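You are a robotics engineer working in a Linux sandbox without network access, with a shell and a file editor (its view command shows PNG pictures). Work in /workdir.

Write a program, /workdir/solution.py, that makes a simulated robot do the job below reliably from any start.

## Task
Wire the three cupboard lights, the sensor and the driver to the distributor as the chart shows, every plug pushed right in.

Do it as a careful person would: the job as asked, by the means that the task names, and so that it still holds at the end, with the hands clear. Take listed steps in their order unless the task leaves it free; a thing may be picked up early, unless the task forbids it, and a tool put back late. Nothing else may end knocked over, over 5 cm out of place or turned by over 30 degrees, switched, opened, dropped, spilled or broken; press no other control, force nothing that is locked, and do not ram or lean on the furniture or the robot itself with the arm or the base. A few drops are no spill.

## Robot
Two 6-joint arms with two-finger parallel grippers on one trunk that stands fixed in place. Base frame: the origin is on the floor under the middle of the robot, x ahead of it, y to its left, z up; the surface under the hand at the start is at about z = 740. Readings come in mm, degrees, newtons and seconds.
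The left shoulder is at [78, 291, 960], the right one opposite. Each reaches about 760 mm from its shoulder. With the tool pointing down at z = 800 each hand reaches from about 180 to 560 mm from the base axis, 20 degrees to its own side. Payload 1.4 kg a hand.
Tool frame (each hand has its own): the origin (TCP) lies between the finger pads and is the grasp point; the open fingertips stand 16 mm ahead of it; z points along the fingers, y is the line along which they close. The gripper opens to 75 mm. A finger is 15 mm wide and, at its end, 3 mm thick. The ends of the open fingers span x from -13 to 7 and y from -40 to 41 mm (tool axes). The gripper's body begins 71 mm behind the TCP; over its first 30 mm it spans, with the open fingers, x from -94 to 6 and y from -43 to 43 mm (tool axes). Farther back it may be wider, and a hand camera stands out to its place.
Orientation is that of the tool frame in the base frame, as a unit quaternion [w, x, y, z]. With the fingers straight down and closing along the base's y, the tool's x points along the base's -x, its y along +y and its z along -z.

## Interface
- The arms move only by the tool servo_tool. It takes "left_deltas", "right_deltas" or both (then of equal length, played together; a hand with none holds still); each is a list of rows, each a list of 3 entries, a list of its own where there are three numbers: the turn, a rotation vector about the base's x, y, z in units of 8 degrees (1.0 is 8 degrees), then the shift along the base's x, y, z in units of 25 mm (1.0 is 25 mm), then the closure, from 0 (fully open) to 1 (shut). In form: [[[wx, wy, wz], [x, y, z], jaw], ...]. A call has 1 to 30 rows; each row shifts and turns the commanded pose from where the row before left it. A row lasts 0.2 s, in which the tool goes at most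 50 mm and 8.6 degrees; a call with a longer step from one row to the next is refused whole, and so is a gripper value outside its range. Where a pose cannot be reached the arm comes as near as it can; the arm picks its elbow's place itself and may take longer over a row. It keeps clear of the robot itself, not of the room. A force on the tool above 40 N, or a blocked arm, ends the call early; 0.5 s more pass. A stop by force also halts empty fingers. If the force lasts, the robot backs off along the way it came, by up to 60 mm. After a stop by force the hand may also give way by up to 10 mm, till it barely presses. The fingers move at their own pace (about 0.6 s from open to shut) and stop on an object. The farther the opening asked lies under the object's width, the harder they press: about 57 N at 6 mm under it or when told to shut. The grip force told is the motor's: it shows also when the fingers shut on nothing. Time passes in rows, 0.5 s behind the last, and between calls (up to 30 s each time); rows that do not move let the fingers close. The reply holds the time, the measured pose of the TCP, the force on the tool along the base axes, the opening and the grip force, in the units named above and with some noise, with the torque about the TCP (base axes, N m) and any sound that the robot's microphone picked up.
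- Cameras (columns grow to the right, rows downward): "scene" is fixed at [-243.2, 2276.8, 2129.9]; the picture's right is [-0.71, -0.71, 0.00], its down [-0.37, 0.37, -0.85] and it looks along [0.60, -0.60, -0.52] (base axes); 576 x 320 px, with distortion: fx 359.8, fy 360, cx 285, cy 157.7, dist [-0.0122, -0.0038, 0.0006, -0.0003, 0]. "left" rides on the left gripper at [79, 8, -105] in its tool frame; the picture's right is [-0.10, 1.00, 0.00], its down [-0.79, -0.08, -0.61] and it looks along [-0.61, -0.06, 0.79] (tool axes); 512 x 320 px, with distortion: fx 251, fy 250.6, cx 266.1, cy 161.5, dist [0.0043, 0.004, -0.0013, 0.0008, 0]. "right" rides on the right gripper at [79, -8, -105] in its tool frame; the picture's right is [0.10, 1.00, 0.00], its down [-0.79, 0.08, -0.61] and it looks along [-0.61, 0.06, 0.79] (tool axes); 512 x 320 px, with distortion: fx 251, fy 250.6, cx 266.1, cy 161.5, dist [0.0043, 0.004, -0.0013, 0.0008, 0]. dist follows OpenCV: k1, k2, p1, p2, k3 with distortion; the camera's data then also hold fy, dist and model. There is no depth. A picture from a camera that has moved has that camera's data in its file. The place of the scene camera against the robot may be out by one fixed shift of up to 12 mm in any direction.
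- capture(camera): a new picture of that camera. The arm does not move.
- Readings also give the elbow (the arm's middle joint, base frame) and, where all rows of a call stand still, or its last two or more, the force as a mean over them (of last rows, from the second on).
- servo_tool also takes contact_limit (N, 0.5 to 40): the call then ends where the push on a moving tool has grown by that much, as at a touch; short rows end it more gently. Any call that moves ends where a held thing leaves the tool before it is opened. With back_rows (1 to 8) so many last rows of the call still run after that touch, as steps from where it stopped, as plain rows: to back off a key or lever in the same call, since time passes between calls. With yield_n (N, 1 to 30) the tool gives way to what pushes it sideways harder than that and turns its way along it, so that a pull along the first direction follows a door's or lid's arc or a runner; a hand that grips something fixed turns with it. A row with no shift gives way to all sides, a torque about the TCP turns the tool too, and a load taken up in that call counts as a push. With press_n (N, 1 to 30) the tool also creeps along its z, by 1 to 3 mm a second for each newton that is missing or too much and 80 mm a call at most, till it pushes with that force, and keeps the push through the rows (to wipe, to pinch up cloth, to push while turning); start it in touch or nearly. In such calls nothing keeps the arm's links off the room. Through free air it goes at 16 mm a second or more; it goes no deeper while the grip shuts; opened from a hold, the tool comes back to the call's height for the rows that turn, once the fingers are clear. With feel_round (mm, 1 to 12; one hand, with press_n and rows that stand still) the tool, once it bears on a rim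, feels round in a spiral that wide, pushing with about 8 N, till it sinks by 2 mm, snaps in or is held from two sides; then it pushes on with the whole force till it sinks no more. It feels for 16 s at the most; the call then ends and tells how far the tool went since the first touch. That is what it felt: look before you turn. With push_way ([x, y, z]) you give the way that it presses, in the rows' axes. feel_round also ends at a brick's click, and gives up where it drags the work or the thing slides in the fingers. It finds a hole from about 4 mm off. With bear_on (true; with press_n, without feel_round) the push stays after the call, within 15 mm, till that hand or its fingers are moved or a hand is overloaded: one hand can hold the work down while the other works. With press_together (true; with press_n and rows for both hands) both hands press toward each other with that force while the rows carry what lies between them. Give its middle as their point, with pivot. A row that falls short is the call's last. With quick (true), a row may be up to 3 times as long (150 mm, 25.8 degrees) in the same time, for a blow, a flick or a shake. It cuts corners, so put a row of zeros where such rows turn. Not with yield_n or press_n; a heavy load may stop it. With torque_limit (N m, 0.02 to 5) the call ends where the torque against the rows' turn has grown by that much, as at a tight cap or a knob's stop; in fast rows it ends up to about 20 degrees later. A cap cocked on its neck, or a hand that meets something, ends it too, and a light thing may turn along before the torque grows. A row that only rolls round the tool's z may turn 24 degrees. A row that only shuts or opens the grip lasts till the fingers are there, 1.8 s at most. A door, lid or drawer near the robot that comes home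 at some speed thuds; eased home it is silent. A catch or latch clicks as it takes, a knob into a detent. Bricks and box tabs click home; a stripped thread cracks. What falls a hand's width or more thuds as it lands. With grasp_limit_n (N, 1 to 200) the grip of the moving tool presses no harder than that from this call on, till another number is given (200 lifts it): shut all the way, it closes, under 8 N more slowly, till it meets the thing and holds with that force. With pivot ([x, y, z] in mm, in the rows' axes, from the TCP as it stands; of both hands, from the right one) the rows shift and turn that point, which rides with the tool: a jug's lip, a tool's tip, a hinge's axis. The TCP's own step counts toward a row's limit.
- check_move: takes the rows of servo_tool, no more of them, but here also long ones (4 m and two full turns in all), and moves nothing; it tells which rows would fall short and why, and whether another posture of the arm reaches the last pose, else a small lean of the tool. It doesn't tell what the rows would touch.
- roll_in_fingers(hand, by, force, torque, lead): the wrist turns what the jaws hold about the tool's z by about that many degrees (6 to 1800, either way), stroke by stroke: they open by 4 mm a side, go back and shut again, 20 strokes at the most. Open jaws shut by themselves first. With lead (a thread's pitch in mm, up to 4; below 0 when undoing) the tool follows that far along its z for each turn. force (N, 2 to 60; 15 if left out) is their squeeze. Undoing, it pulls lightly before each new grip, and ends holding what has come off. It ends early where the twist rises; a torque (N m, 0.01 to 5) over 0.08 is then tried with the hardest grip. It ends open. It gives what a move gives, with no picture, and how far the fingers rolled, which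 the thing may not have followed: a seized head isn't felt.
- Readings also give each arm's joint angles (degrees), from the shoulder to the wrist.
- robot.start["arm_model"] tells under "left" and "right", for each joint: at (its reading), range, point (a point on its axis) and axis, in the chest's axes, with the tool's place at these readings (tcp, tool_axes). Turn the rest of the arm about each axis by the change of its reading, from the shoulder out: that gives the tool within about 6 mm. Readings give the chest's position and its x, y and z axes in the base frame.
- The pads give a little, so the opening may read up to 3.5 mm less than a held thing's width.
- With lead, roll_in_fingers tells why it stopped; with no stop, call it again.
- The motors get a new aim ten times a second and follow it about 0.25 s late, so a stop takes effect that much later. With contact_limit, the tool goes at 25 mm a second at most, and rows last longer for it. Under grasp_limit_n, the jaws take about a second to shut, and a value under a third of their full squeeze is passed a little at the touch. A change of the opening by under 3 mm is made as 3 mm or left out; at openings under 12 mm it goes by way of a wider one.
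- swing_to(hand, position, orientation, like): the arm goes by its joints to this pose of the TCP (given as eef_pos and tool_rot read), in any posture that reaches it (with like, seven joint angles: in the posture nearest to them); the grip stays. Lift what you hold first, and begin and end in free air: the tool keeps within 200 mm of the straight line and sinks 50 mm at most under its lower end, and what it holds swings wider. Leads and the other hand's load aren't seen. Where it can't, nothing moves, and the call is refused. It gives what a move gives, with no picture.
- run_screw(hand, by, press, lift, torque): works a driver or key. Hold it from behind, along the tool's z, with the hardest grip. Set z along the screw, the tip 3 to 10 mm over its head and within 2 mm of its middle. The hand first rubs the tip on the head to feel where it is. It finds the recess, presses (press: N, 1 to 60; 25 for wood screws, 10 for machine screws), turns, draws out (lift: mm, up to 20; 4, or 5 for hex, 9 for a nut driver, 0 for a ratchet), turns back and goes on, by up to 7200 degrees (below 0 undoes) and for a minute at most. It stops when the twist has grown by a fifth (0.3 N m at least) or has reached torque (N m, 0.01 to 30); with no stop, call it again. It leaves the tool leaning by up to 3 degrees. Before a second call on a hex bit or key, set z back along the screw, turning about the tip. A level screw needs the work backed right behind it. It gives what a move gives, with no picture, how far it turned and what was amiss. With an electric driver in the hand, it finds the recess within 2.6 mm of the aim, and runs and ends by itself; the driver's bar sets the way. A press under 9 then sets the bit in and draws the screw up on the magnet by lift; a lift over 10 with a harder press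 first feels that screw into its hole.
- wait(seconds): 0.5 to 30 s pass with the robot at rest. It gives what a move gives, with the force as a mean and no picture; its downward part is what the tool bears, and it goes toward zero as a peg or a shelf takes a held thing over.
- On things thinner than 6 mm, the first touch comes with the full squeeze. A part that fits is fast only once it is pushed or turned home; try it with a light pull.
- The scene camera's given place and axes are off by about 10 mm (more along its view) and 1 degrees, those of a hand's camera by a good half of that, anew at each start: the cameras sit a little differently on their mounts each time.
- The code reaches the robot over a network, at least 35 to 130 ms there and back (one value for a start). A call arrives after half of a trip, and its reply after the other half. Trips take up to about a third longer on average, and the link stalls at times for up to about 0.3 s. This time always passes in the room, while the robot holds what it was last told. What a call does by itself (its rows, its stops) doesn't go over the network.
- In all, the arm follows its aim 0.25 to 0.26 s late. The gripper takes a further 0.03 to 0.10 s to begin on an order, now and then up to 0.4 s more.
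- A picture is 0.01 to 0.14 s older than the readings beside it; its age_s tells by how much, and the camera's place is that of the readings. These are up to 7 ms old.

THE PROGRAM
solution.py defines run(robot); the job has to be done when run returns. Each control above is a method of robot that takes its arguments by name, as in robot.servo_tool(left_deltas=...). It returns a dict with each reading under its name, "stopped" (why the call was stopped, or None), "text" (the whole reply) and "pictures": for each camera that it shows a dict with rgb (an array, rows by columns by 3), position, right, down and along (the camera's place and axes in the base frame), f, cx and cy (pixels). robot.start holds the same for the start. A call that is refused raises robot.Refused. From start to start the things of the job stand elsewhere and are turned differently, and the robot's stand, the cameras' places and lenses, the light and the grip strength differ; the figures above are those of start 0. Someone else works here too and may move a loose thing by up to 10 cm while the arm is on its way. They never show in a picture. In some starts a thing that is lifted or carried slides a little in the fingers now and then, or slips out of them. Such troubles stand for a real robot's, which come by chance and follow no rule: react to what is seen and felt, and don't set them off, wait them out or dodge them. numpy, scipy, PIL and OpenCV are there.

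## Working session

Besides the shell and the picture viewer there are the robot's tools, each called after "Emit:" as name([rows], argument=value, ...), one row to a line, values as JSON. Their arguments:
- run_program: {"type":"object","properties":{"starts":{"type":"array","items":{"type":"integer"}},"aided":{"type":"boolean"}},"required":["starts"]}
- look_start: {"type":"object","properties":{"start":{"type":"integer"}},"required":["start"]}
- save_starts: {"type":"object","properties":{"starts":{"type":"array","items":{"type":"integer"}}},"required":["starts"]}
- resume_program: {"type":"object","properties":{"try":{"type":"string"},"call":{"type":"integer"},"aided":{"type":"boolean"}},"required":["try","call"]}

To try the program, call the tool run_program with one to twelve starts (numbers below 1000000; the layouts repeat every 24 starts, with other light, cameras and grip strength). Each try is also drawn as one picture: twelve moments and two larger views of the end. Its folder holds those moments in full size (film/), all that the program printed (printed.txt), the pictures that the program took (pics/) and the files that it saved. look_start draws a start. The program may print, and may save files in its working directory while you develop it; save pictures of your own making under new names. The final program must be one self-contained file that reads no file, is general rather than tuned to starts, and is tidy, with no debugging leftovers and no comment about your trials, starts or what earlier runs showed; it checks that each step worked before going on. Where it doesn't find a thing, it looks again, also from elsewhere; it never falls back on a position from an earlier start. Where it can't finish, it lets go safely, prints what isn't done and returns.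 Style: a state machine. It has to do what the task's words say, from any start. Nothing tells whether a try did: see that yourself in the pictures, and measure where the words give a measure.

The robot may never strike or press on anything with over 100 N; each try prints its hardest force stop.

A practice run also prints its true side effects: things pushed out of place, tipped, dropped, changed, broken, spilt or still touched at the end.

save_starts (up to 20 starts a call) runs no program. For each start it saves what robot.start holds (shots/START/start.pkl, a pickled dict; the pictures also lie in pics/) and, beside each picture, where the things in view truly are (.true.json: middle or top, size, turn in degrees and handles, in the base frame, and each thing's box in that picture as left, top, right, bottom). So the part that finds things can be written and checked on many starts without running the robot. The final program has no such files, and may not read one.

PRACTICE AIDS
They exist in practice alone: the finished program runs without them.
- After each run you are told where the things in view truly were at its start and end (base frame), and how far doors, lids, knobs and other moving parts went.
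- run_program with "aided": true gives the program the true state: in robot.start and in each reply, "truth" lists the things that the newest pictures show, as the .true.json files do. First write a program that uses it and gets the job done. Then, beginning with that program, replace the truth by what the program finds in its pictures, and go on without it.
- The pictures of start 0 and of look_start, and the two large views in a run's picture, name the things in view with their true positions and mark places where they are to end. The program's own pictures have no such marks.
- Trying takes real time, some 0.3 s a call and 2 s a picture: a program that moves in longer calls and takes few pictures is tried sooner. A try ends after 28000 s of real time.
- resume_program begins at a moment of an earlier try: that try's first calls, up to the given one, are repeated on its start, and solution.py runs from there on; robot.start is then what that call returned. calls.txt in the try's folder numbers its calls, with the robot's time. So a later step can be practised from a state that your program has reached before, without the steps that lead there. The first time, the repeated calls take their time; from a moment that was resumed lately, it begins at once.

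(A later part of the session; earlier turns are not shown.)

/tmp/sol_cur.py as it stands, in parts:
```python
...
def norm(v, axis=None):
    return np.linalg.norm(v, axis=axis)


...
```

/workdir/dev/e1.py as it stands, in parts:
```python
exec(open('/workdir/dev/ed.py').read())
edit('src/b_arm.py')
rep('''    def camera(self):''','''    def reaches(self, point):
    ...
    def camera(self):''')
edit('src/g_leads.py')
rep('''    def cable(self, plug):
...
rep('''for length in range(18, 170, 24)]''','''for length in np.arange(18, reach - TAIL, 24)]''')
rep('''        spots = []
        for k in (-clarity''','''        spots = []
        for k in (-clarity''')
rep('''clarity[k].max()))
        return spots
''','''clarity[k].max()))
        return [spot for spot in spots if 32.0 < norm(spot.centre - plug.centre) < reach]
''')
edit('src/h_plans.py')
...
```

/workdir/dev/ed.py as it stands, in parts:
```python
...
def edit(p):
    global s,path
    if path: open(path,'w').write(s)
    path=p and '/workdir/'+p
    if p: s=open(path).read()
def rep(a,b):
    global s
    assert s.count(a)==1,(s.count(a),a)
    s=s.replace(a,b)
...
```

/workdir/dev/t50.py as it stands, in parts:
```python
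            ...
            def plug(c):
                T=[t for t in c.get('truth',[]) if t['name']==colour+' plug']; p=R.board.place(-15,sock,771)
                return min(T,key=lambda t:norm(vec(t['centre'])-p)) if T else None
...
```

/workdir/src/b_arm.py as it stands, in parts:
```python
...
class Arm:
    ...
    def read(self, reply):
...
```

```bash
cd /workdir && cat src/h_plans.py src/j_wiring.py
```

```text
# ----------------------------------------------------------------------------------------------------------------
# Plans: how to take a plug, and where to lay it down first if no hand can bring it to its socket as it lies
# ----------------------------------------------------------------------------------------------------------------

OPEN_GAP = 22.0
STOWED, LAID = -45.0, -68.0  # how far ahead a plug may be put down
ARCH = -140.0  # the cable of a seated plug hangs over the table up to here
# Where the fingertips may take a plug: to do what, how far along it, how high up, how wide open, at what cost.
Hold = collections.namedtuple("Hold", "action along height gap cost")
BODY_HOLDS = (Hold("PICK", -3.0, 3.0, OPEN_GAP, 0.0), Hold("PICK", -7.0, 4.8, OPEN_GAP, 0.6),
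              Hold("PICK", 2.0, 4.8, OPEN_GAP, 0.8))
ASLANT = Hold("PICK", -3.0, 3.0, 29.0, 2.0)  # the closing fingers turn a plug that lies at the edge of reach
END_TO_END = Hold("DRAW", 0.0, 4.9, 36.0, 4.5)  # pinches the corners of a plug that has no room at its sides
BY_THE_CABLE = Hold("TUG", 0.0, 0.7, 20.0, 4.5)
DRAW, TUGS = 32.0, (70.0, 105.0, 140.0)  # how far a plug is drawn out by its corners, and how far its cable is pulled
TUG_LEANS = ((10, 0), (-10, 0), (30, 0), (42, 0), (25, -12), (25, 12))
CAMERA_BOX = np.array(list(itertools.product((63.0, 95.0), (-26.0, 26.0), (-121.0, -89.0))))


@functools.lru_cache(maxsize=None)
def hand_points(gap):
    """Points all over the fingers, the gripper's body and the camera, in the tool frame."""
    return np.array([a + part * (b - a) for piece in finger_slices(gap) + [CAMERA_BOX]
                     for a, b in itertools.combinations(piece, 2) for part in (0.0, 0.15, 0.35, 0.65, 1.0)])


def seat(board, colour, left, height=SOCKET_HEIGHT, out=0.0, lean=(0.0, 0.0)):
    """A plug with its pin in line with a socket, so far out of it, and leaning by a pitch and a roll."""
    axes = frame(board.heading, *lean)
    return Plug(colour, board.place(PIN[colour] - out, left, height) - (HALF_LENGTH + PIN[colour]) * axes[:, 0], axes)


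class Grip:
    """A way to hold a plug: the pose of an arm's tool in the plug's frame."""

    def __init__(self, arm, tcp, tool, hold):
        self.arm, self.tcp, self.tool, self.hold = arm, tcp, tool, hold

    @classmethod
    def astride(cls, arm, tool, hold, side=0.0):
        """The grip with the fingertips on both sides of a lying plug."""
        tips = [(x, y * hold.gap, FINGERTIP[2]) for x in (FINGER[0][1], FINGER_BACK) for y in (-0.5, 0.5)] @ tool.T
        lowest = vec(tips.mean(0)[:2], tips[:, 2].min())
        return cls(arm, vec(hold.along, side, hold.height - HALF_WIDTH) - lowest, tool, hold)

    def closed(self, tcp, tool, plug):
        """The grip that comes of shutting the fingers in this pose, which centre and straighten the plug."""
        ahead = plug.axes[:, 0] @ tool * [1, 0, 1]
        ahead, side = ahead / norm(ahead), vec(0, np.sign(self.tool[1, 1]), 0)
        axes = np.array([ahead, side, np.cross(ahead, side)])
        return Grip(self.arm, axes @ ((tcp - plug.centre) @ tool * [1, 0, 1]), axes, self.hold)

    def tipped(self, pitch, shift):
        """The same grip on a plug that sits with its nose raised by pitch and its middle moved by shift."""
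        spin = frame(0.0, pitch)
        return Grip(self.arm, (self.tcp - shift) @ spin, spin.T @ self.tool, self.hold)

    def likeness(self, other):
        """How much of this grip's failure is to be feared for another: from 0 to 1."""
        same_spot = (self.hold.action == other.hold.action) * math.exp(-abs(self.hold.along - other.hold.along) / 8.0)
        same_pose = self.arm is other.arm and np.trace(self.tool.T @ other.tool) > 2.8
        return 0.7 * same_spot + 0.3 * same_pose

    def is_holding(self):
        """Whether the fingers stand as far apart as a plug is thick across its faces or its edges."""
        return 10.5 < self.arm.gap < 13.6 or 15.8 < self.arm.gap < 17.8

    def check(self):
        if not self.is_holding():
            raise Trouble("the plug has slipped out")

    def pose(self, plug):
        return plug.place(*self.tcp), plug.axes @ self.tool

    def point(self, along):
        """A point on the plug's axis in the tool frame."""
        return (vec(along, 0, 0) - self.tcp) @ self.tool

    def below(self, plug):
        """The plug in the hand as it would lie on the table straight below."""
        tcp, tool = self.arm.true_pose()
        return Plug(plug.colour, vec((tcp + tool @ self.point(0.0))[:2], TABLE + HALF_WIDTH),
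                    frame(heading_of(tool @ self.tool[0])), plug.fit, plug.surety)


class Plan:
    """Take a plug with a grip, then lay it down as goal shows or, with no goal, plug it in with this lean."""

    def __init__(self, cost, grip, lean=(0.0, 0.0), goal=None):
        self.cost, self.grip, self.lean, self.goal = cost, grip, lean, goal

    def __bool__(self):
        return bool(self.cost < math.inf)


def cheapest(plans):
    return min(plans, key=lambda plan: plan.cost, default=Plan(math.inf, None))


def distance(points, plug, below=0.0, cable=0.0):
    """How near these points come to a plug with so much of its cable, or to the space that reaches so far below."""
    along, left, up = ((points - plug.centre) @ plug.axes).T
    radius = np.interp(-along - HALF_LENGTH, (2.0, 3.0, TAIL), (HALF_WIDTH, 4.0, 3.0))
    return np.maximum.reduce([along - HALF_LENGTH - 2.0, -along - HALF_LENGTH - TAIL - cable, np.abs(left) - radius,
                              up - radius, -up - radius - below]).min()


class Planner:
    """Finds plans for one end's plug among the other plugs, loose and seated. It shuns the grips that have failed."""

    def __init__(self, arms, board, step, plug, loose, seated):
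        self.arms, self.board, self.plug, self.loose, self.seated = arms, board, plug, loose, seated
        self.end, self.socket, self.side = step.end, step.socket, math.copysign(1.0, step.socket - step.other_socket)
        self.behind = plug.colour != RED and self.socket > DRIVER and board.local(plug.centre)[0] > -62.0
        self.handicap = self.cover(plug) + 3.5 * (not step.end.in_sight)

    def cover(self, plug):
        """A cost for a lying plug that is under a seated one, or whose lead runs behind the driver's cable."""
        body, beyond = plug.place(BODY[:, 0]), DRIVER - self.board.local(plug.centre)[1]
        under = sum(np.interp(distance(body, other, 35.0, 20.0), (8.0, 14.0), (6.0, 0.0)) for other in self.seated)
        return under + self.behind * np.interp(beyond, (-35.0, -15.0, 80.0), (0.0, 8.0, 12.0))

    def risk(self, grip):
        failures = sum(failure.likeness(grip) for failure in self.end.failures)
        return grip.hold.cost + 3.5 * failures + self.handicap * (grip.hold.action != "TUG")

    def turn_needed(self, plug):
        """By how much a plug has to turn to face the board, the way round that leaves no loop in its cable."""
        overshoot = 110.0 if self.end.handled < 4 else 180.0
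        return -self.side * ((self.side * (plug.heading - self.board.heading) + overshoot) % 360.0 - overshoot)

    def entries(self):
        return {hold: list(self.ways_in(hold)) for hold in BODY_HOLDS}

    def strain(self, grip, plug):
        """A cost for holding a plug in this pose; infinite where the arm or the room does not allow it."""
        tcp, tool = grip.pose(plug)
        local = hand_points(round(grip.hold.gap))
        points = tcp + local @ tool.T
        margin = 0.04 * (FINGERTIP[2] - local[:, 2])
        loose, seated = [[other for other in plugs if norm(other.centre - tcp) < 150.0]
                         for plugs in (self.loose, self.seated)]
        if ((self.board.clearance(points) < margin).any()
                or any(distance(points, other, 35.0, 3.0) < 1.5 for other in seated)):
            return math.inf
        crowding = sum(np.interp(distance(points, other), (0.0, 2.0, 5.0), (15.0, 2.5, 0.0)) for other in loose)
        crowding += sum(2.5 * (distance(points, other, 35.0, 20.0) < 1.0) for other in seated)
        return grip.arm.strain(tcp, tool) + crowding

    def way_in(self, grip, pitch=0.0):
        """The best roll with which a grip can push the plug, pitched by so much, into its socket."""
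        best = cheapest([])
        for roll in (0, -12, 12, -24, 24, -36, 36):
            if best.cost > 1.2 + abs(roll) / 20.0:
                lean = (pitch, roll)
                ends = [seat(self.board, self.plug.colour, self.socket, out=out, lean=lean) for out in (0.0, 35.0)]
                strain = max(self.strain(grip, end) for end in ends)
                best = cheapest([best, Plan(strain + abs(roll) / 10.0, grip, lean)])
        return best

    def ways_in(self, hold):
        """The grips in which an arm can take the plug to its socket."""
        for arm, tilt in itertools.product(self.arms, (26, 18, 34, 10, 42)):
            plan = self.way_in(Grip.astride(arm, tool_axes(0.0, tilt), hold))
            if plan:
                yield Plan(plan.cost + abs(tilt - 27.0) / 20.0, plan.grip, plan.lean)

    def direct(self):
        """The best plan that takes the plug straight to the socket."""
        ways = itertools.chain(*self.entries.values()) if abs(self.turn_needed(self.plug)) <= 180.0 else []
        return cheapest(Plan(way.cost + self.risk(way.grip) + self.strain(way.grip, self.plug), way.grip, way.lean)
                        for way in ways)

    def onward(self, goal):
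        """What it will cost to take the plug to the socket once it lies in this pose."""
        ways = self.entries[BODY_HOLDS[0]] if abs(self.turn_needed(goal)) <= 180.0 else []
        return min((way.cost + self.strain(way.grip, goal) for way in ways), default=math.inf)

    def grips(self):
        """The grips that can lift the plug, whichever way round, as plans without a goal."""
        poses = [*itertools.product(BODY_HOLDS, (0, 180), (10, -10, 30, 42)),
                 *itertools.product([ASLANT], (-25, 25), (41, 45))]
        for (hold, spin, tilt), arm, roll in itertools.product(poses, self.arms, (0, -14, 14)):
            grip = Grip.astride(arm, tool_axes(spin, tilt, roll), hold)
            yield Plan(self.risk(grip) + abs(tilt - 10) / 30.0 + abs(roll) / 10.0 + self.strain(grip, self.plug), grip)

    def drawings(self):
        """The plans that pinch the plug end to end and draw it off sideways."""
        for arm, way, tilt in itertools.product(self.arms, (-1.0, 1.0), (40, 30, 48)):
            grip = Grip.astride(arm, tool_axes(90.0 * way, tilt), END_TO_END, -2.0 * way)
            goal = Plug(self.plug.colour, self.plug.place(0.0, -DRAW * way), self.plug.axes)
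            if on_table(self.board.local(goal.centre), 22.0):
                strain = max(self.strain(grip, self.plug), arm.strain(*grip.pose(goal)))
                yield Plan(self.risk(grip) + abs(tilt - 40) / 20.0 + strain + self.cover(goal), grip, goal=goal)

    def tugs(self, scan, other, taut):
        """The plans that take the cable where it is clearly seen and pull the plug out by it."""
        board, plug = self.board, self.plug
        stage = board.place(-100.0, self.socket, plug.centre[2])
        for spot in scan.cable(plug) if self.end.in_sight or plug.colour != WHITE else []:
            length, pulls = norm(spot.centre - plug.centre), []
            for pull in (span * level(angle) for span in TUGS for angle in range(0, 360, 30)):
                way = spot.centre + pull - plug.centre
                gain = norm(way) - length
                slack = CABLE[plug.colour] - length - norm(spot.centre + pull - other.centre) if taut else math.inf
                if on_table(board.local(spot.centre + pull), 25.0) and slack > 0.0 and gain > 25.0:
                    goal = Plug(plug.colour, plug.centre + gain * way / norm(way), plug.axes)
                    waste = norm(pull) - 0.7 * gain
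                    pulls.append((norm(goal.centre - stage) / 150.0 + waste / 100.0 + self.cover(goal), pull))
            if not pulls or not 32.0 < length < 190.0:
                continue
            cost, pull = min(pulls, key=lambda each: each[0])
            cost += length / 150.0 + 1.0 - spot.fit + self.cover(spot)
            cost += 8.0 * scan.clutter(spot.place(*np.meshgrid(np.arange(-15.0, 16.0, 3.0), (-13, -10, -7, 7, 10, 13))))
            hold, goal = BY_THE_CABLE._replace(along=-length), Plug(plug.colour, plug.centre + pull, plug.axes)
            for arm, spin, (tilt, roll) in itertools.product(self.arms, (0, 180), TUG_LEANS):
                tcp, tool = Grip.astride(arm, tool_axes(spin, tilt, roll), BY_THE_CABLE).pose(spot)
                grip = Grip(arm, (tcp - plug.centre) @ plug.axes, plug.axes.T @ tool, hold)
                strain = max(self.strain(grip, plug), arm.strain(*grip.pose(goal)))
                yield Plan(self.risk(grip) + cost + abs(roll) / 15.0 + strain, grip, goal=goal)

    def places(self, scan, anchor, taut, arches, stow):
        """Poses to lay the plug down in, each with a cost for the cable's bend, its pull and what lies there.

        The arches are the sockets of other leads. To stow the plug is to lay it close before its own socket.
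        """
        board, plug = self.board, self.plug
        footprint = np.meshgrid(np.arange(-24.0, 30.0, 3.0), np.arange(-18.0, 19.0, 3.0))
        needed = self.turn_needed(plug)
        widest = abs(needed) + 10.0 if abs(needed) <= 180.0 else 120.0
        for angle in [0.0, *np.copysign(np.arange(20.0, widest, 15.0), needed)]:
            chord = 110.0 * np.sinc(angle / 360.0)
            natural = plug.centre - 110.0 * level(plug.heading) + chord * level(plug.heading + angle / 2)
            middle = board.place(STOWED - 1.0, self.socket, plug.centre[2]) if stow else natural
            bend = abs(needed - angle) / 40.0 if stow else abs(angle) / 60.0
            for shift in itertools.product(np.arange(-7, 8) * (10.0 if stow else 20.0), repeat=2):
                goal = Plug(plug.colour, middle + board.axes @ vec(shift, 0.0), frame(plug.heading + angle))
                local = board.local(goal.centre)
                stretch = -math.inf if anchor is None else norm(goal.place(-HALF_LENGTH - TAIL - 25.0) - anchor) + 25.0
                stretch -= CABLE[plug.colour]
                if local[0] < (STOWED if stow else LAID) and on_table(local, 40.0) and not (taut and stretch > -25.0):
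                    covered = (local[0] > ARCH) * sum(max(60.0 - abs(local[1] - left), 0.0) for left in arches) / 8.0
                    yield (norm(shift) / 35.0 + bend + covered + max(stretch, 0.0) / 60.0
                           + 40.0 * scan.clutter(goal.place(*footprint))
                           + 5.0 * any(norm(other.centre - goal.centre) < 40.0 for other in self.loose)), goal

    def detour(self, plans, places):
        """A plan that lays the plug where it can go on to its socket, or else on the way to such a place."""
        plans = sorted(filter(None, plans), key=lambda plan: plan.cost)
        plans = [plan for arm, way in itertools.product(self.arms, (-1, 1)) for plan in
                 [each for each in plans if each.grip.arm is arm and way * each.grip.tool[1, 1] > 0][:3]]
        closed = [plan.grip.closed(*plan.grip.pose(self.plug), self.plug) for plan in plans]

        def carry(cost, goal):
            return cheapest(Plan(cost + plan.cost + self.strain(grip, goal), plan.grip, goal=goal)
                            for plan, grip in zip(plans, closed))

        best, least = cheapest([]), cheapest(plans).cost
        places = sorted(places, key=lambda place: place[0])
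        for cost, goal in places:
            if cost + least >= best.cost - 1.0:
                break
            plan = carry(cost, goal)
            if plan.cost < best.cost:
                spring = math.copysign(5.0 + abs(wrap(goal.heading - self.plug.heading)) / 6.0, -self.turn_needed(goal))
                sprung = Plug(goal.colour, goal.centre, frame(goal.heading + spring))
                plan.cost += max(self.onward(goal), self.onward(sprung))
                best = cheapest([best, plan])
        if best:
            return best
        stage = self.board.place(-110.0, self.socket)
        places = [(0.3 * cost + norm(goal.centre - stage) / 40.0 + abs(self.turn_needed(goal)) / 20.0, goal)
                  for cost, goal in places if norm(goal.centre - self.plug.centre) > 30.0]
        return next(filter(None, (carry(*place) for place in sorted(places, key=lambda place: place[0]))), best)
# ----------------------------------------------------------------------------------------------------------------
# The wiring: which plugs belong to one lead, and which socket each of them is to go to
# ----------------------------------------------------------------------------------------------------------------

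LEAST_FIT = {WHITE: 0.8, BLACK: 0.55, RED: 0.95}
# One piece of the work: an end, the socket that it goes to, and the same for its lead's other end (None at the driver).
Step = collections.namedtuple("Step", "end socket other other_socket")


class End:
    """One end of a lead: its plug as last seen, or the socket that it sits in."""

    def __init__(self, colour):
        self.colour, self.plug, self.socket, self.step = colour, None, None, None
        self.in_sight = self.snapped = False
        self.handled = self.misses = self.reseats = 0
        self.failures, self.failed_at = [], None

    def mistrust(self, grip):
        """Counts a grip as a failure until the plug is lifted or seen to have left its place."""
        self.failures.append(grip)
        self.failed_at = self.plug.centre

    def doubt(self, plug):
        """A cost for taking a plug to be this end's, by how far it would have moved and turned."""
        if not self.plug:
            return 9.0
        turned = min(abs(wrap(self.plug.heading - plug.heading)), 60.0)
        return math.sqrt(norm(self.plug.centre - plug.centre) + 0.5 * turned)

    def see(self, plug):
        """Takes a new sighting of the plug, weighing its direction against the one that was known."""
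        if self.plug and norm(self.plug.centre - plug.centre) < 30.0:
            plug.surety += 0.6 * self.plug.surety * (plug.axes[:, 0] @ self.plug.axes[:, 0])
        if self.failures and norm(self.failed_at - plug.centre) > 30.0:
            self.failures = self.failures[-1:]
        self.plug, self.in_sight = plug if plug.surety >= 0 else plug.reversed(), True


def pairings(items):
    """All ways to split the items into pairs."""
    if not items:
        yield []
    for k in range(1, len(items)):
        for rest in pairings(items[1:k] + items[k + 1:]):
            yield [(items[0], items[k])] + rest


class Wiring:
    """What is known of the five leads."""

    def __init__(self, board, chart):
        self.board = board
        self.circuits = sorted(((TERMINALS[chart[lamp]], lamp) for lamp in LAMPS), reverse=True)
        self.ends = [End(colour) for colour in [WHITE] * 6 + [BLACK] * 2 + [RED]]
        self.misfit = np.full((6, 6), 0.5 * WORST_MISFIT)

    def loose(self, colour=None):
        return [end for end in self.ends if end.socket is None and colour in (None, end.colour)]

    def seated(self):
        return [end for end in self.ends if end.socket is not None]

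    def unseat(self, end):
        print(f"A {end.colour} plug has come out of its socket.")
        note("OUT", end.socket)  #DBG
        end.plug, end.socket = Plug(end.colour, self.board.place(-60.0, end.socket, TABLE), np.eye(3)), None
        end.snapped, end.reseats = False, 0

    def may_be_seated(self, plug):
        """Whether what looks like a plug on the table is where a seated one of its colour shows from above."""
        ahead, left = self.board.local(plug.centre)[:2]
        sockets = [end.socket for end in self.seated() if end.colour == plug.colour]
        return ahead > -28.0 and any(abs(left - socket) < 18.0 for socket in sockets)

    def update(self, scan, is_empty):
        """Recognises the loose plugs in a new scan and follows the white cables between them.

        One plug too many on the table may have been pulled out: is_empty looks at the socket that an end was put in.
        """
        for colour in COLOURS:
            found = [plug for plug in scan.plugs(colour)
                     if plug.fit > LEAST_FIT[colour] * (1.0 + self.may_be_seated(plug))]
            for end in self.seated():
                if end.colour == colour and len(found) > len(self.loose(colour)):
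                    if scan.tail(seat(self.board, colour, end.socket)) < 0.0 and is_empty(end):
                        self.unseat(end)
            ends = self.loose(colour)
            note("scan", colour, len(ends), [(self.board.local(p.centre)[:2].round().tolist(), round(p.heading), round(float(p.fit), 1), round(float(p.surety), 1)) for p in found[:len(ends) + 1]])  #DBG
            found = found[:len(ends)]
            doubts = np.reshape([end.doubt(plug) for end in ends for plug in found], (len(ends), len(found)))
            for end in ends:
                end.in_sight = False
            for row, column in zip(*optimize.linear_sum_assignment(doubts)):
                ends[row].see(found[column])
        seen = [k for k, end in enumerate(self.ends[:6]) if end.socket is None and end.in_sight]
        if len(seen) > 1:
            misfits = scan.misfits([self.ends[k].plug for k in seen])
            traced, pairs = misfits.min(1) < 0.6 * WORST_MISFIT, np.ix_(seen, seen)
            self.misfit[pairs] += 0.5 * (traced | traced[:, None]) * (misfits - self.misfit[pairs])

    def where(self, end):
        """Where an end is, as (ahead, left)."""
        if end.socket is not None:
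            return vec(0.0, end.socket)
        return self.board.local(end.plug.centre)[:2] if end.plug else vec(TABLE_FRONT, 0.0)

    def share_out(self, leads, circuits):
        """Gives each circuit a lead, as a step for each of its ends; empty if the seated ends do not allow it.

        The leads that lie nearer to the board get the earlier circuits, so that none ends under those wired before it.
        """
        options, ways_round = [], itertools.product((1, -1), repeat=len(leads))
        for order, flips in itertools.product(itertools.permutations(leads), ways_round):
            shares = [[Step(lead[::flip][k], circuit[k], lead[::flip][1 - k], circuit[1 - k]) for k in (0, 1)]
                      for lead, flip, circuit in zip(order, flips, circuits)]
            if all(step.end.socket in (None, step.socket) for share in shares for step in share):
                cost = sum(rank * self.where(step.end)[0] + (self.where(step.end)[1] - step.socket) ** 2 / 5000.0
                           for rank, share in enumerate(shares) for step in share)
                options.append((cost, shares))
        return min(options, key=lambda option: option[0], default=(math.inf, []))[1]

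    def steps(self):
        """The steps that are left, in their order, and by how much the white plugs' pairing beats the next best.

        The lights' terminals go first, from the left, and then the lights, from the right: so no lead has to be
        carried over one that lies on it. The sensor follows, and the driver is last.
        """
        options = []
        for pairs in pairings(list(range(6))):
            shares = self.share_out([[self.ends[k] for k in pair] for pair in pairs], self.circuits)
            if shares:
                options.append((sum(self.misfit[pair] for pair in pairs), shares))
        (cost, lights), (next_cost, _), *_ = sorted(options + [(math.inf, [])], key=lambda option: option[0])
        terminals, lamps = zip(*lights)
        steps = [*terminals, *sorted(lamps, key=lambda step: step.socket),
                 *self.share_out([self.ends[6:8]], [(TERMINALS["S"], SENSOR)])[0],
                 Step(self.ends[8], TERMINALS["IN"], None, DRIVER)]
        return [step for step in steps if step.end.socket is None], next_cost - cost

    def is_in_the_way(self, step, first):
        """Whether a step's plug would be covered or shut out from its socket by the cable of the first step."""
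        ahead, left = self.where(step.end)
        if step.end in (first.end, first.other) or not step.end.in_sight or step.end.handled > 1:
            return False
        if step.end.colour == WHITE:
            return ahead > ARCH and abs(left - first.socket) < 40.0
        enclosed = (step.socket - first.socket) * (step.socket - first.other_socket) < 0
        return enclosed and (left - first.socket) * np.sign(step.socket - first.socket) < 35.0
```

```bash
cd /workdir && cat src/b_arm.py; cat dev/t54.py; cat dev/ed.py; cat dev/dry.py
```

```text
# ----------------------------------------------------------------------------------------------------------------
# The arm: kinematics, a model of how the hand truly lies, and motion
# ----------------------------------------------------------------------------------------------------------------

JOINTS = [0, 1, 3, 4, 5, 6]
# The model's unknowns: joint offsets, sag under gravity, turn and distance of the camera, shift and lean of the mount.
OFFSET, SAG, CAMERA_TURN, CAMERA_RANGE = slice(0, 6), slice(6, 10), slice(10, 13), 13
SHIFT, LEAN = slice(14, 17), slice(17, 19)
MODEL_MEAN = vec(0.0, 0.1, 0.25, np.zeros(3), 0.2, 0.0, 1.9, 3.4, np.zeros(3), 0.4, 0.0, 0.0, 0.3, 0.0, -0.95)
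MODEL_SPREAD = vec(0.9, 0.4, 0.4, 2.0, 2.0, 2.5, 0.1, 0.15, 0.4, 0.8, 0.4, 0.4, 1.0, 1.1, [2.0] * 3, 0.2, 0.4)
GEAR_PLAY = vec(0.18, 0.07, 0.0, 0.0, 0.05, 0.04)
SHOULDER_ROOM, FULL_GAP = 190.0, 75.0
STRAIGHT_ELBOW, SLOW_ELBOW = 32.0, 50.0  # the links stop following the motor at the one, and trail it from the other
PLATFORM = vec(200.0, 0.0, 898.0)  # the hand's bulges (camera, gripper's body, fingers) stay ahead of it or above
BULGES = np.array([(70, 0, -133), (-63, -29, -69), (-63, 29, -69), (0, -15, 0), (0, 15, 0)], float)


class Chain:
    """The kinematics of one arm, as its motors read it."""

    def __init__(self, start, hand):
        model = start["arm_model"][hand]
        chest, axes = vec(start["chest position"]), nearest_rotation(np.transpose(start["chest axes"]))
        self.at, self.range = vec(model["at"])[JOINTS], np.array(model["range"], float)[JOINTS]
        self.points = np.array(model["point"], float)[JOINTS] @ axes.T + chest
        self.axes = np.array(model["axis"], float)[JOINTS] @ axes.T
        self.axes /= norm(self.axes, 1)[:, None]
        self.tcp = axes @ vec(model["tcp"]) + chest
        self.tool = axes @ nearest_rotation(np.transpose(model["tool_axes"]))

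    def forward(self, q):
        """The tool's place and axes, and a point on each joint's axis with that axis."""
        rot, shift = np.eye(3), np.zeros(3)
        points, axes = np.empty((6, 3)), np.empty((6, 3))
        for j, angle in enumerate(np.radians(q - self.at)):
            points[j], axes[j] = rot @ self.points[j] + shift, rot @ self.axes[j]
            rot = rot @ turn(self.axes[j] * angle)
            shift = points[j] - rot @ self.points[j]
        return rot @ self.tcp + shift, rot @ self.tool, points, axes

    def guess(self, tcp, tool):
        """The first posture, swung toward this place and with the hand turned to these axes."""
        swing = wrap(heading_of(tcp - self.points[0]) - heading_of(self.tcp - self.points[0]))
        spin = heading_of(tool[:, 1]) - heading_of(self.tool[:, 1]) - swing
        return wrap(self.at + vec(swing, np.zeros(4), spin) * self.axes[:, 2])

    def inverse(self, tcp, tool, guess=None):
        """The joint angles nearest to guess for this pose, and by how much they miss it."""
        q, miss = self.guess(tcp, tool) if guess is None else vec(guess), np.inf
        for _ in range(40):
            at, rot, points, axes = self.forward(q)
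            error = vec(tcp - at, 200.0 * rotvec_of(tool @ rot.T))
            miss, before = norm(error), miss
            if miss < 0.02 or abs(before - miss) < 0.002 * miss:
                break
            jacobian = np.vstack([np.einsum("jab,jb->aj", skew(axes), at - points), 200.0 * axes.T])
            step = np.degrees(jacobian.T @ np.linalg.solve(jacobian @ jacobian.T + 25.0 * np.eye(6), error))
            q = np.clip(q + step * min(1.0, 20.0 / np.abs(step).max()), self.range[:, 0], self.range[:, 1])
        return q, miss

    def load(self, q):
        """The torque of gravity on each joint, in units of the hand's weight at 300 mm."""
        tcp, tool, points, axes = self.forward(q)
        masses = ((1, (points[1] + points[2]) / 2, 1.0), (2, (points[2] + points[3]) / 2, 0.8), (3, points[3], 0.4),
                  (5, tcp + tool @ [-15.0, 0.0, -110.0], 1.0))
        torque = np.zeros(6)
        for last, centre, mass in masses:
            arm = centre - points[:last + 1]
            torque[:last + 1] += mass * (axes[:last + 1, 1] * arm[:, 0] - axes[:last + 1, 0] * arm[:, 1])
        return torque / 300.0


class Arm:
    """What is known about one arm: its readings, the pose last commanded and the model of its errors."""

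    def __init__(self, start, hand):
        self.hand, self.side = hand, 1.0 if hand == "left" else -1.0
        self.chain = Chain(start, hand)
        self.model = MODEL_MEAN.copy()
        self.read(start)
        self.aim = self.q.copy()
        self.jaw = 0.0
        picture = start["pictures"][hand]
        tcp, tool = self.chain.forward(self.q)[:2]
        self.lens_axes = nearest_rotation(tool.T @ np.transpose([picture[k] for k in ("right", "down", "along")]))
        self.eye = self.told_eye = tool.T @ (vec(picture["position"]) - tcp)
        self.hand_margin = 22

    def read(self, reply):
        joints = vec(reply[self.hand + "_joint angles"])[JOINTS]
        tcp, tool = vec(reply[self.hand + "_eef_pos"]), from_quaternion(reply[self.hand + "_tool_rot"])
        at, rot, points, axes = self.chain.forward(joints)
        jacobian = np.vstack([np.einsum("jab,jb->aj", skew(axes), at - points) / 0.15, axes.T / 0.0012])
        error = vec((tcp - at) / 0.15, rotvec_of(tool @ rot.T) / 0.0012)
        self.q = joints + np.degrees(np.linalg.solve(jacobian.T @ jacobian + np.eye(6) / 0.0008 ** 2,
                                                     jacobian.T @ error))
        self.gap, self.force = float(reply[self.hand + "_finger_gap"]), vec(reply[self.hand + "_ft_force"])

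    def read_picture(self, picture):
        """Takes the posture from the camera's place, since the arm creeps on for a moment after a move."""
        tool = nearest_rotation(np.transpose([picture[k] for k in ("right", "down", "along")])) @ self.lens_axes.T
        self.q = self.chain.inverse(vec(picture["position"]) - tool @ self.told_eye, tool, self.q)[0]

    def set_gap(self, gap):
        """Sets the opening that the fingers take in the next move."""
        self.jaw = float(np.clip(1.0 - gap / FULL_GAP, 0.0, 1.0))

    def posture(self):
        return self.q - GEAR_PLAY * np.tanh(4.0 * (self.aim - self.q))

    def bend(self, q):
        """How far the links stand from the angles that their motors read."""
        return self.model[OFFSET] + vec(0.0, self.model[SAG], 0.0) * self.chain.load(q)

    def mount(self):
        """The turn and the shift that take the arm from where it is told to stand to where it does."""
        lean, foot = turn(np.radians(vec(self.model[LEAN], 0.0))), self.chain.points[0]
        return lean, foot - lean @ foot + self.model[SHIFT]

    def true_pose(self, q=None):
        q = self.posture() if q is None else q
        (tcp, tool), (lean, shift) = self.chain.forward(q + self.bend(q))[:2], self.mount()
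        return lean @ tcp + shift, lean @ tool

    def solve(self, tcp, tool, guess=None):
        """The motor angles that truly give this pose, and by how much they miss it."""
        lean, shift = self.mount()
        links, miss = self.chain.inverse((tcp - shift) @ lean, lean.T @ tool, guess)
        return links - self.bend(links - self.bend(links)), miss

    def evasion(self, q):
        """The shortest shift that takes the hand off the robot's own platform in this posture."""
        tcp, tool = self.chain.forward(q)[:2]
        depths = (PLATFORM - tcp - BULGES @ tool.T)[:, ::2]
        ahead, up = depths[(depths > 0.0).all(1)].max(0, initial=0.0)
        return vec(ahead, 0, 0) if ahead < up else vec(0, 0, up)

    def strain(self, tcp, tool):
        """A cost for a pose that grows near the joints' ends and as the arm stretches; infinite out of reach."""
        q, miss = self.solve(tcp, tool)
        spare = min((q - self.chain.range[:, 0]).min(), (self.chain.range[:, 1] - q).min(), q[2] - STRAIGHT_ELBOW)
        if miss > 0.5 or spare < 2.0 or self.evasion(q).any():
            return math.inf
        shoulder, wrist = self.chain.forward(q)[2][[0, 5]]
        if min(norm((tcp - shoulder)[:2]), norm((wrist - shoulder)[:2])) < SHOULDER_ROOM:
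            return math.inf
        return 5.0 / spare + max(SLOW_ELBOW + 10.0 - q[2], 0.0) / 20.0

    def reaches(self, point):
        """Whether the fingers get to a place on the table when they slant toward it."""
        slant = tool_axes(heading_of(point - self.chain.points[0]), 42.0)
        return self.strain(point - slant @ FINGERTIP, slant) < math.inf

    def camera(self):
        """The camera's place and axes in the tool frame; it is turned about the fingertips, which it sees."""
        spin, lever = turn(np.radians(self.model[CAMERA_TURN])), self.eye - FINGERTIP
        return FINGERTIP + spin @ lever * (1.0 + self.model[CAMERA_RANGE] / norm(lever)), spin @ self.lens_axes

    def camera_jacobian(self, view):
        """How the camera shifts (mm) and turns (radians) with each unknown of the model."""
        points, axes = self.chain.forward(view.posture + self.bend(view.posture))[2:]
        unit = math.radians(1.0)
        jacobian = np.zeros((6, len(self.model)))
        jacobian[:, OFFSET] = unit * np.hstack([np.cross(axes, view.eye - points), axes]).T
        jacobian[:, SAG] = jacobian[:, 1:5] * self.chain.load(view.posture)[1:5]
        lever = view.eye - view.tcp - view.tool @ FINGERTIP
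        jacobian[:, CAMERA_TURN] = unit * np.hstack([np.cross(view.tool.T, lever), view.tool.T]).T
        jacobian[:3, CAMERA_RANGE] = lever / norm(lever)
        jacobian[:3, SHIFT] = np.eye(3)
        jacobian[:, LEAN] = unit * np.hstack([np.cross(np.eye(2, 3), view.eye - points[0]), np.eye(2, 3)]).T
        return jacobian
"""which first CHOOSE states would now pick another step"""
import sys,types,glob,pickle,io; sys.path.insert(0,'/workdir/dev'); import build, numpy as np
m=types.ModuleType('sol'); exec(compile(build.source(),'cur','exec'),m.__dict__)
class U(pickle.Unpickler):
    def persistent_load(s,p): return getattr(m,p[1]) if p[0]=='class' else None
for d in sorted(glob.glob('/workdir/runs/03[23]_*')):
    start=pickle.load(open(d+'/calls.pkl','rb'))[0]; arms=[m.Arm(start,h) for h in m.HANDS]
    for n,name,sn in pickle.load(open(d+'/snaps.pkl','rb')):
        if name!='CHOOSE': continue
        job=m.Job.__new__(m.Job); job.__dict__.update(U(io.BytesIO(sn['job'])).load()); job.arms=arms
        if not job.wiring.loose(): continue
        hit=[(s.end.colour,job.board.local(s.end.plug.centre)[:2].round()) for s in job.wiring.steps()[0] if s.other and s.other.socket is None and s.end.in_sight and job.may_stray(s)]
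        if hit: print(d[-3:],n,hit)
path=None
def edit(p):
    global s,path
    if path: open(path,'w').write(s)
    path=p and '/workdir/'+p
    if p: s=open(path).read()
def rep(a,b):
    global s
    assert s.count(a)==1,(s.count(a),a)
    s=s.replace(a,b)
def between(a,b,new):
    global s
    i=s.index(a); j=s.index(b,i); s=s[:i]+new+s[j:]
"""dry.py run n : thaws a snapshot with the current code and runs until the first call"""
import sys,types; sys.path.insert(0,'/workdir/dev'); import build
m=types.ModuleType('sol'); exec(compile(build.source(),'cur','exec'),m.__dict__)
d='/workdir/runs/'+sys.argv[1]; n=int(sys.argv[2]); rec=m._Rec(None,(d,n)); job,name=m._thaw(rec,d,n,(sys.argv+[None])[3])
try: job.run(m.State[name])
except m._End: pass
print('\n'.join(m._LOG))
```

```bash
cd /workdir && ls runs | tail -15 && cat runs/039_start251/printed.txt | head -50 && ls runs/039_start251 runs/039_start251/film && cat dev/fpic.py
```

```text
036_start232
037_start237
038_start239
039_start240
039_start241
039_start242
039_start243
039_start244
039_start245
039_start246
039_start247
039_start248
039_start249
039_start250
039_start251
Could not choose the next plug: no hand can take the white plug.
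Could not choose the next plug: no hand can take the white plug.
Could not choose the next plug: no hand can take the white plug.
Could not choose the next plug: no hand can take the white plug.
Could not choose the next plug: no hand can take the white plug.
Could not choose the next plug: no hand can take the white plug.
Could not choose the next plug: no hand can take the white plug.
Could not choose the next plug: no hand can take the white plug.
Could not choose the next plug: no hand can take the white plug.
Could not choose the next plug: no hand can take the white plug.
Could not choose the next plug: no hand can take the white plug.
Could not choose the next plug: no hand can take the white plug.
Could not choose the next plug: no hand can take the white plug.
Could not choose the next plug: no hand can take the white plug.
Could not choose the next plug: no hand can take the white plug.
Could not choose the next plug: no hand can take the white plug.
Could not choose the next plug: no hand can take the white plug.
Could not choose the next plug: no hand can take the white plug.
Could not choose the next plug: no hand can take the white plug.
Could not choose the next plug: no hand can take the white plug.
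Could not choose the next plug: no hand can take the white plug.
Could not choose the next plug: no hand can take the white plug.
Could not choose the next plug: no hand can take the white plug.
Could not choose the next plug: no hand can take the white plug.
Could not choose the next plug: no hand can take the white plug.
Could not choose the next plug: no hand can take the white plug.
Could not choose the next plug: no hand can take the white plug.
Could not choose the next plug: no hand can take the white plug.
Could not choose the next plug: no hand can take the white plug.
Could not choose the next plug: no hand can take the white plug.
Could not choose the next plug: no hand can take the white plug.
Not done: these plugs are not right in: white, white, black, black, red.
runs/039_start251:
calls.txt
film
film.png
pics
printed.txt
solution.py

runs/039_start251/film:
00_0s.png
01_54s.png
02_107s.png
03_180s.png
04_298s.png
05_461s.png
06_638s.png
07_832s.png
08_1026s.png
09_1269s.png
10_1564s.png
11_1903s.png
"""fpic.py run x y [first last scale cols most]: the pictures of a try that show the table point (x, y), near ones only"""
import sys,glob,json,cv2,numpy as np,os
run,x,y=sys.argv[1],float(sys.argv[2]),float(sys.argv[3]); a=sys.argv[4:]+[None]*5
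first,last,scale,cols,most=int(a[0] or 0),int(a[1] or 9999),float(a[2] or 1),int(a[3] or 3),int(a[4] or 12)
caps=[l.split() for l in open(f'/workdir/runs/{run}/calls.txt') if 'capture' in l]
files=sorted([f for f in glob.glob(f'/workdir/runs/{run}/pics/*.png') if not os.path.basename(f).startswith('000_')],key=lambda f:int(os.path.basename(f).split('_')[0]))
out=[]
for c,f in zip(caps,files):
    if not first<=int(c[0])<=last: continue
    j=json.load(open(f[:-4]+'.json')); d=np.array([x,y,746])-j['position']; z=d@j['along']
    u,v=j['f']*(d@j['right'])/z+j['cx'],j['f']*(d@j['down'])/z+j['cy']
    if z>0 and 40<u<470 and 30<v<300 and np.linalg.norm(d)<400: out.append((c,f,(int(u),int(v))))
print(len(out),[c[0] for c,_,_ in out])
out=[out[k] for k in sorted(set(np.linspace(0,len(out)-1,most).round().astype(int)))]
ims=[]
for c,f,uv in out:
    im=cv2.imread(f); im=np.uint8(255*(im/255.)**0.7); im=cv2.resize(im,None,fx=scale,fy=scale,interpolation=cv2.INTER_CUBIC)
    cv2.putText(im,f"{c[0]} {c[1]}s {os.path.basename(f)[-9:-4]}",(2,14),0,0.5,(0,255,255),1); ims.append(im)
while len(ims)%cols: ims.append(0*ims[0])
cv2.imwrite('/workdir/view/a.png',np.vstack([np.hstack(ims[k:k+cols]) for k in range(0,len(ims),cols)]))
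```

```bash
cd /workdir && python3 - <<'E'
s=open('dev/e1.py').read()
i=s.index("edit('src/b_arm.py')"); j=s.index("edit('src/g_leads.py')")
s=s[:i]+s[j:]
s=s.replace("""rep('''        spots = []
        for k in (-clarity''','''        spots = []
        for k in (-clarity''')
rep('''clarity[k].max()))
        return spots
''','''clarity[k].max()))
        return [spot for spot in spots if 32.0 < norm(spot.centre - plug.centre) < reach]
''')""","""rep('''        return spots
''','''        return [spot for spot in spots if 32.0 < norm(spot.centre - plug.centre) < reach]
''')""")
open('dev/e1.py','w').write(s)
E
cp -r src old/src039 && python3 dev/e1.py && python3 dev/t54.py
```

```text
203 82 [('white', array([-28., 359.]))]
203 109 [('white', array([-27., 360.]))]
203 122 [('white', array([-27., 360.]))]
203 136 [('white', array([-27., 360.]))]
227 82 [('white', array([-28., 360.]))]
227 111 [('white', array([-27., 360.]))]
227 125 [('white', array([-27., 360.]))]
```

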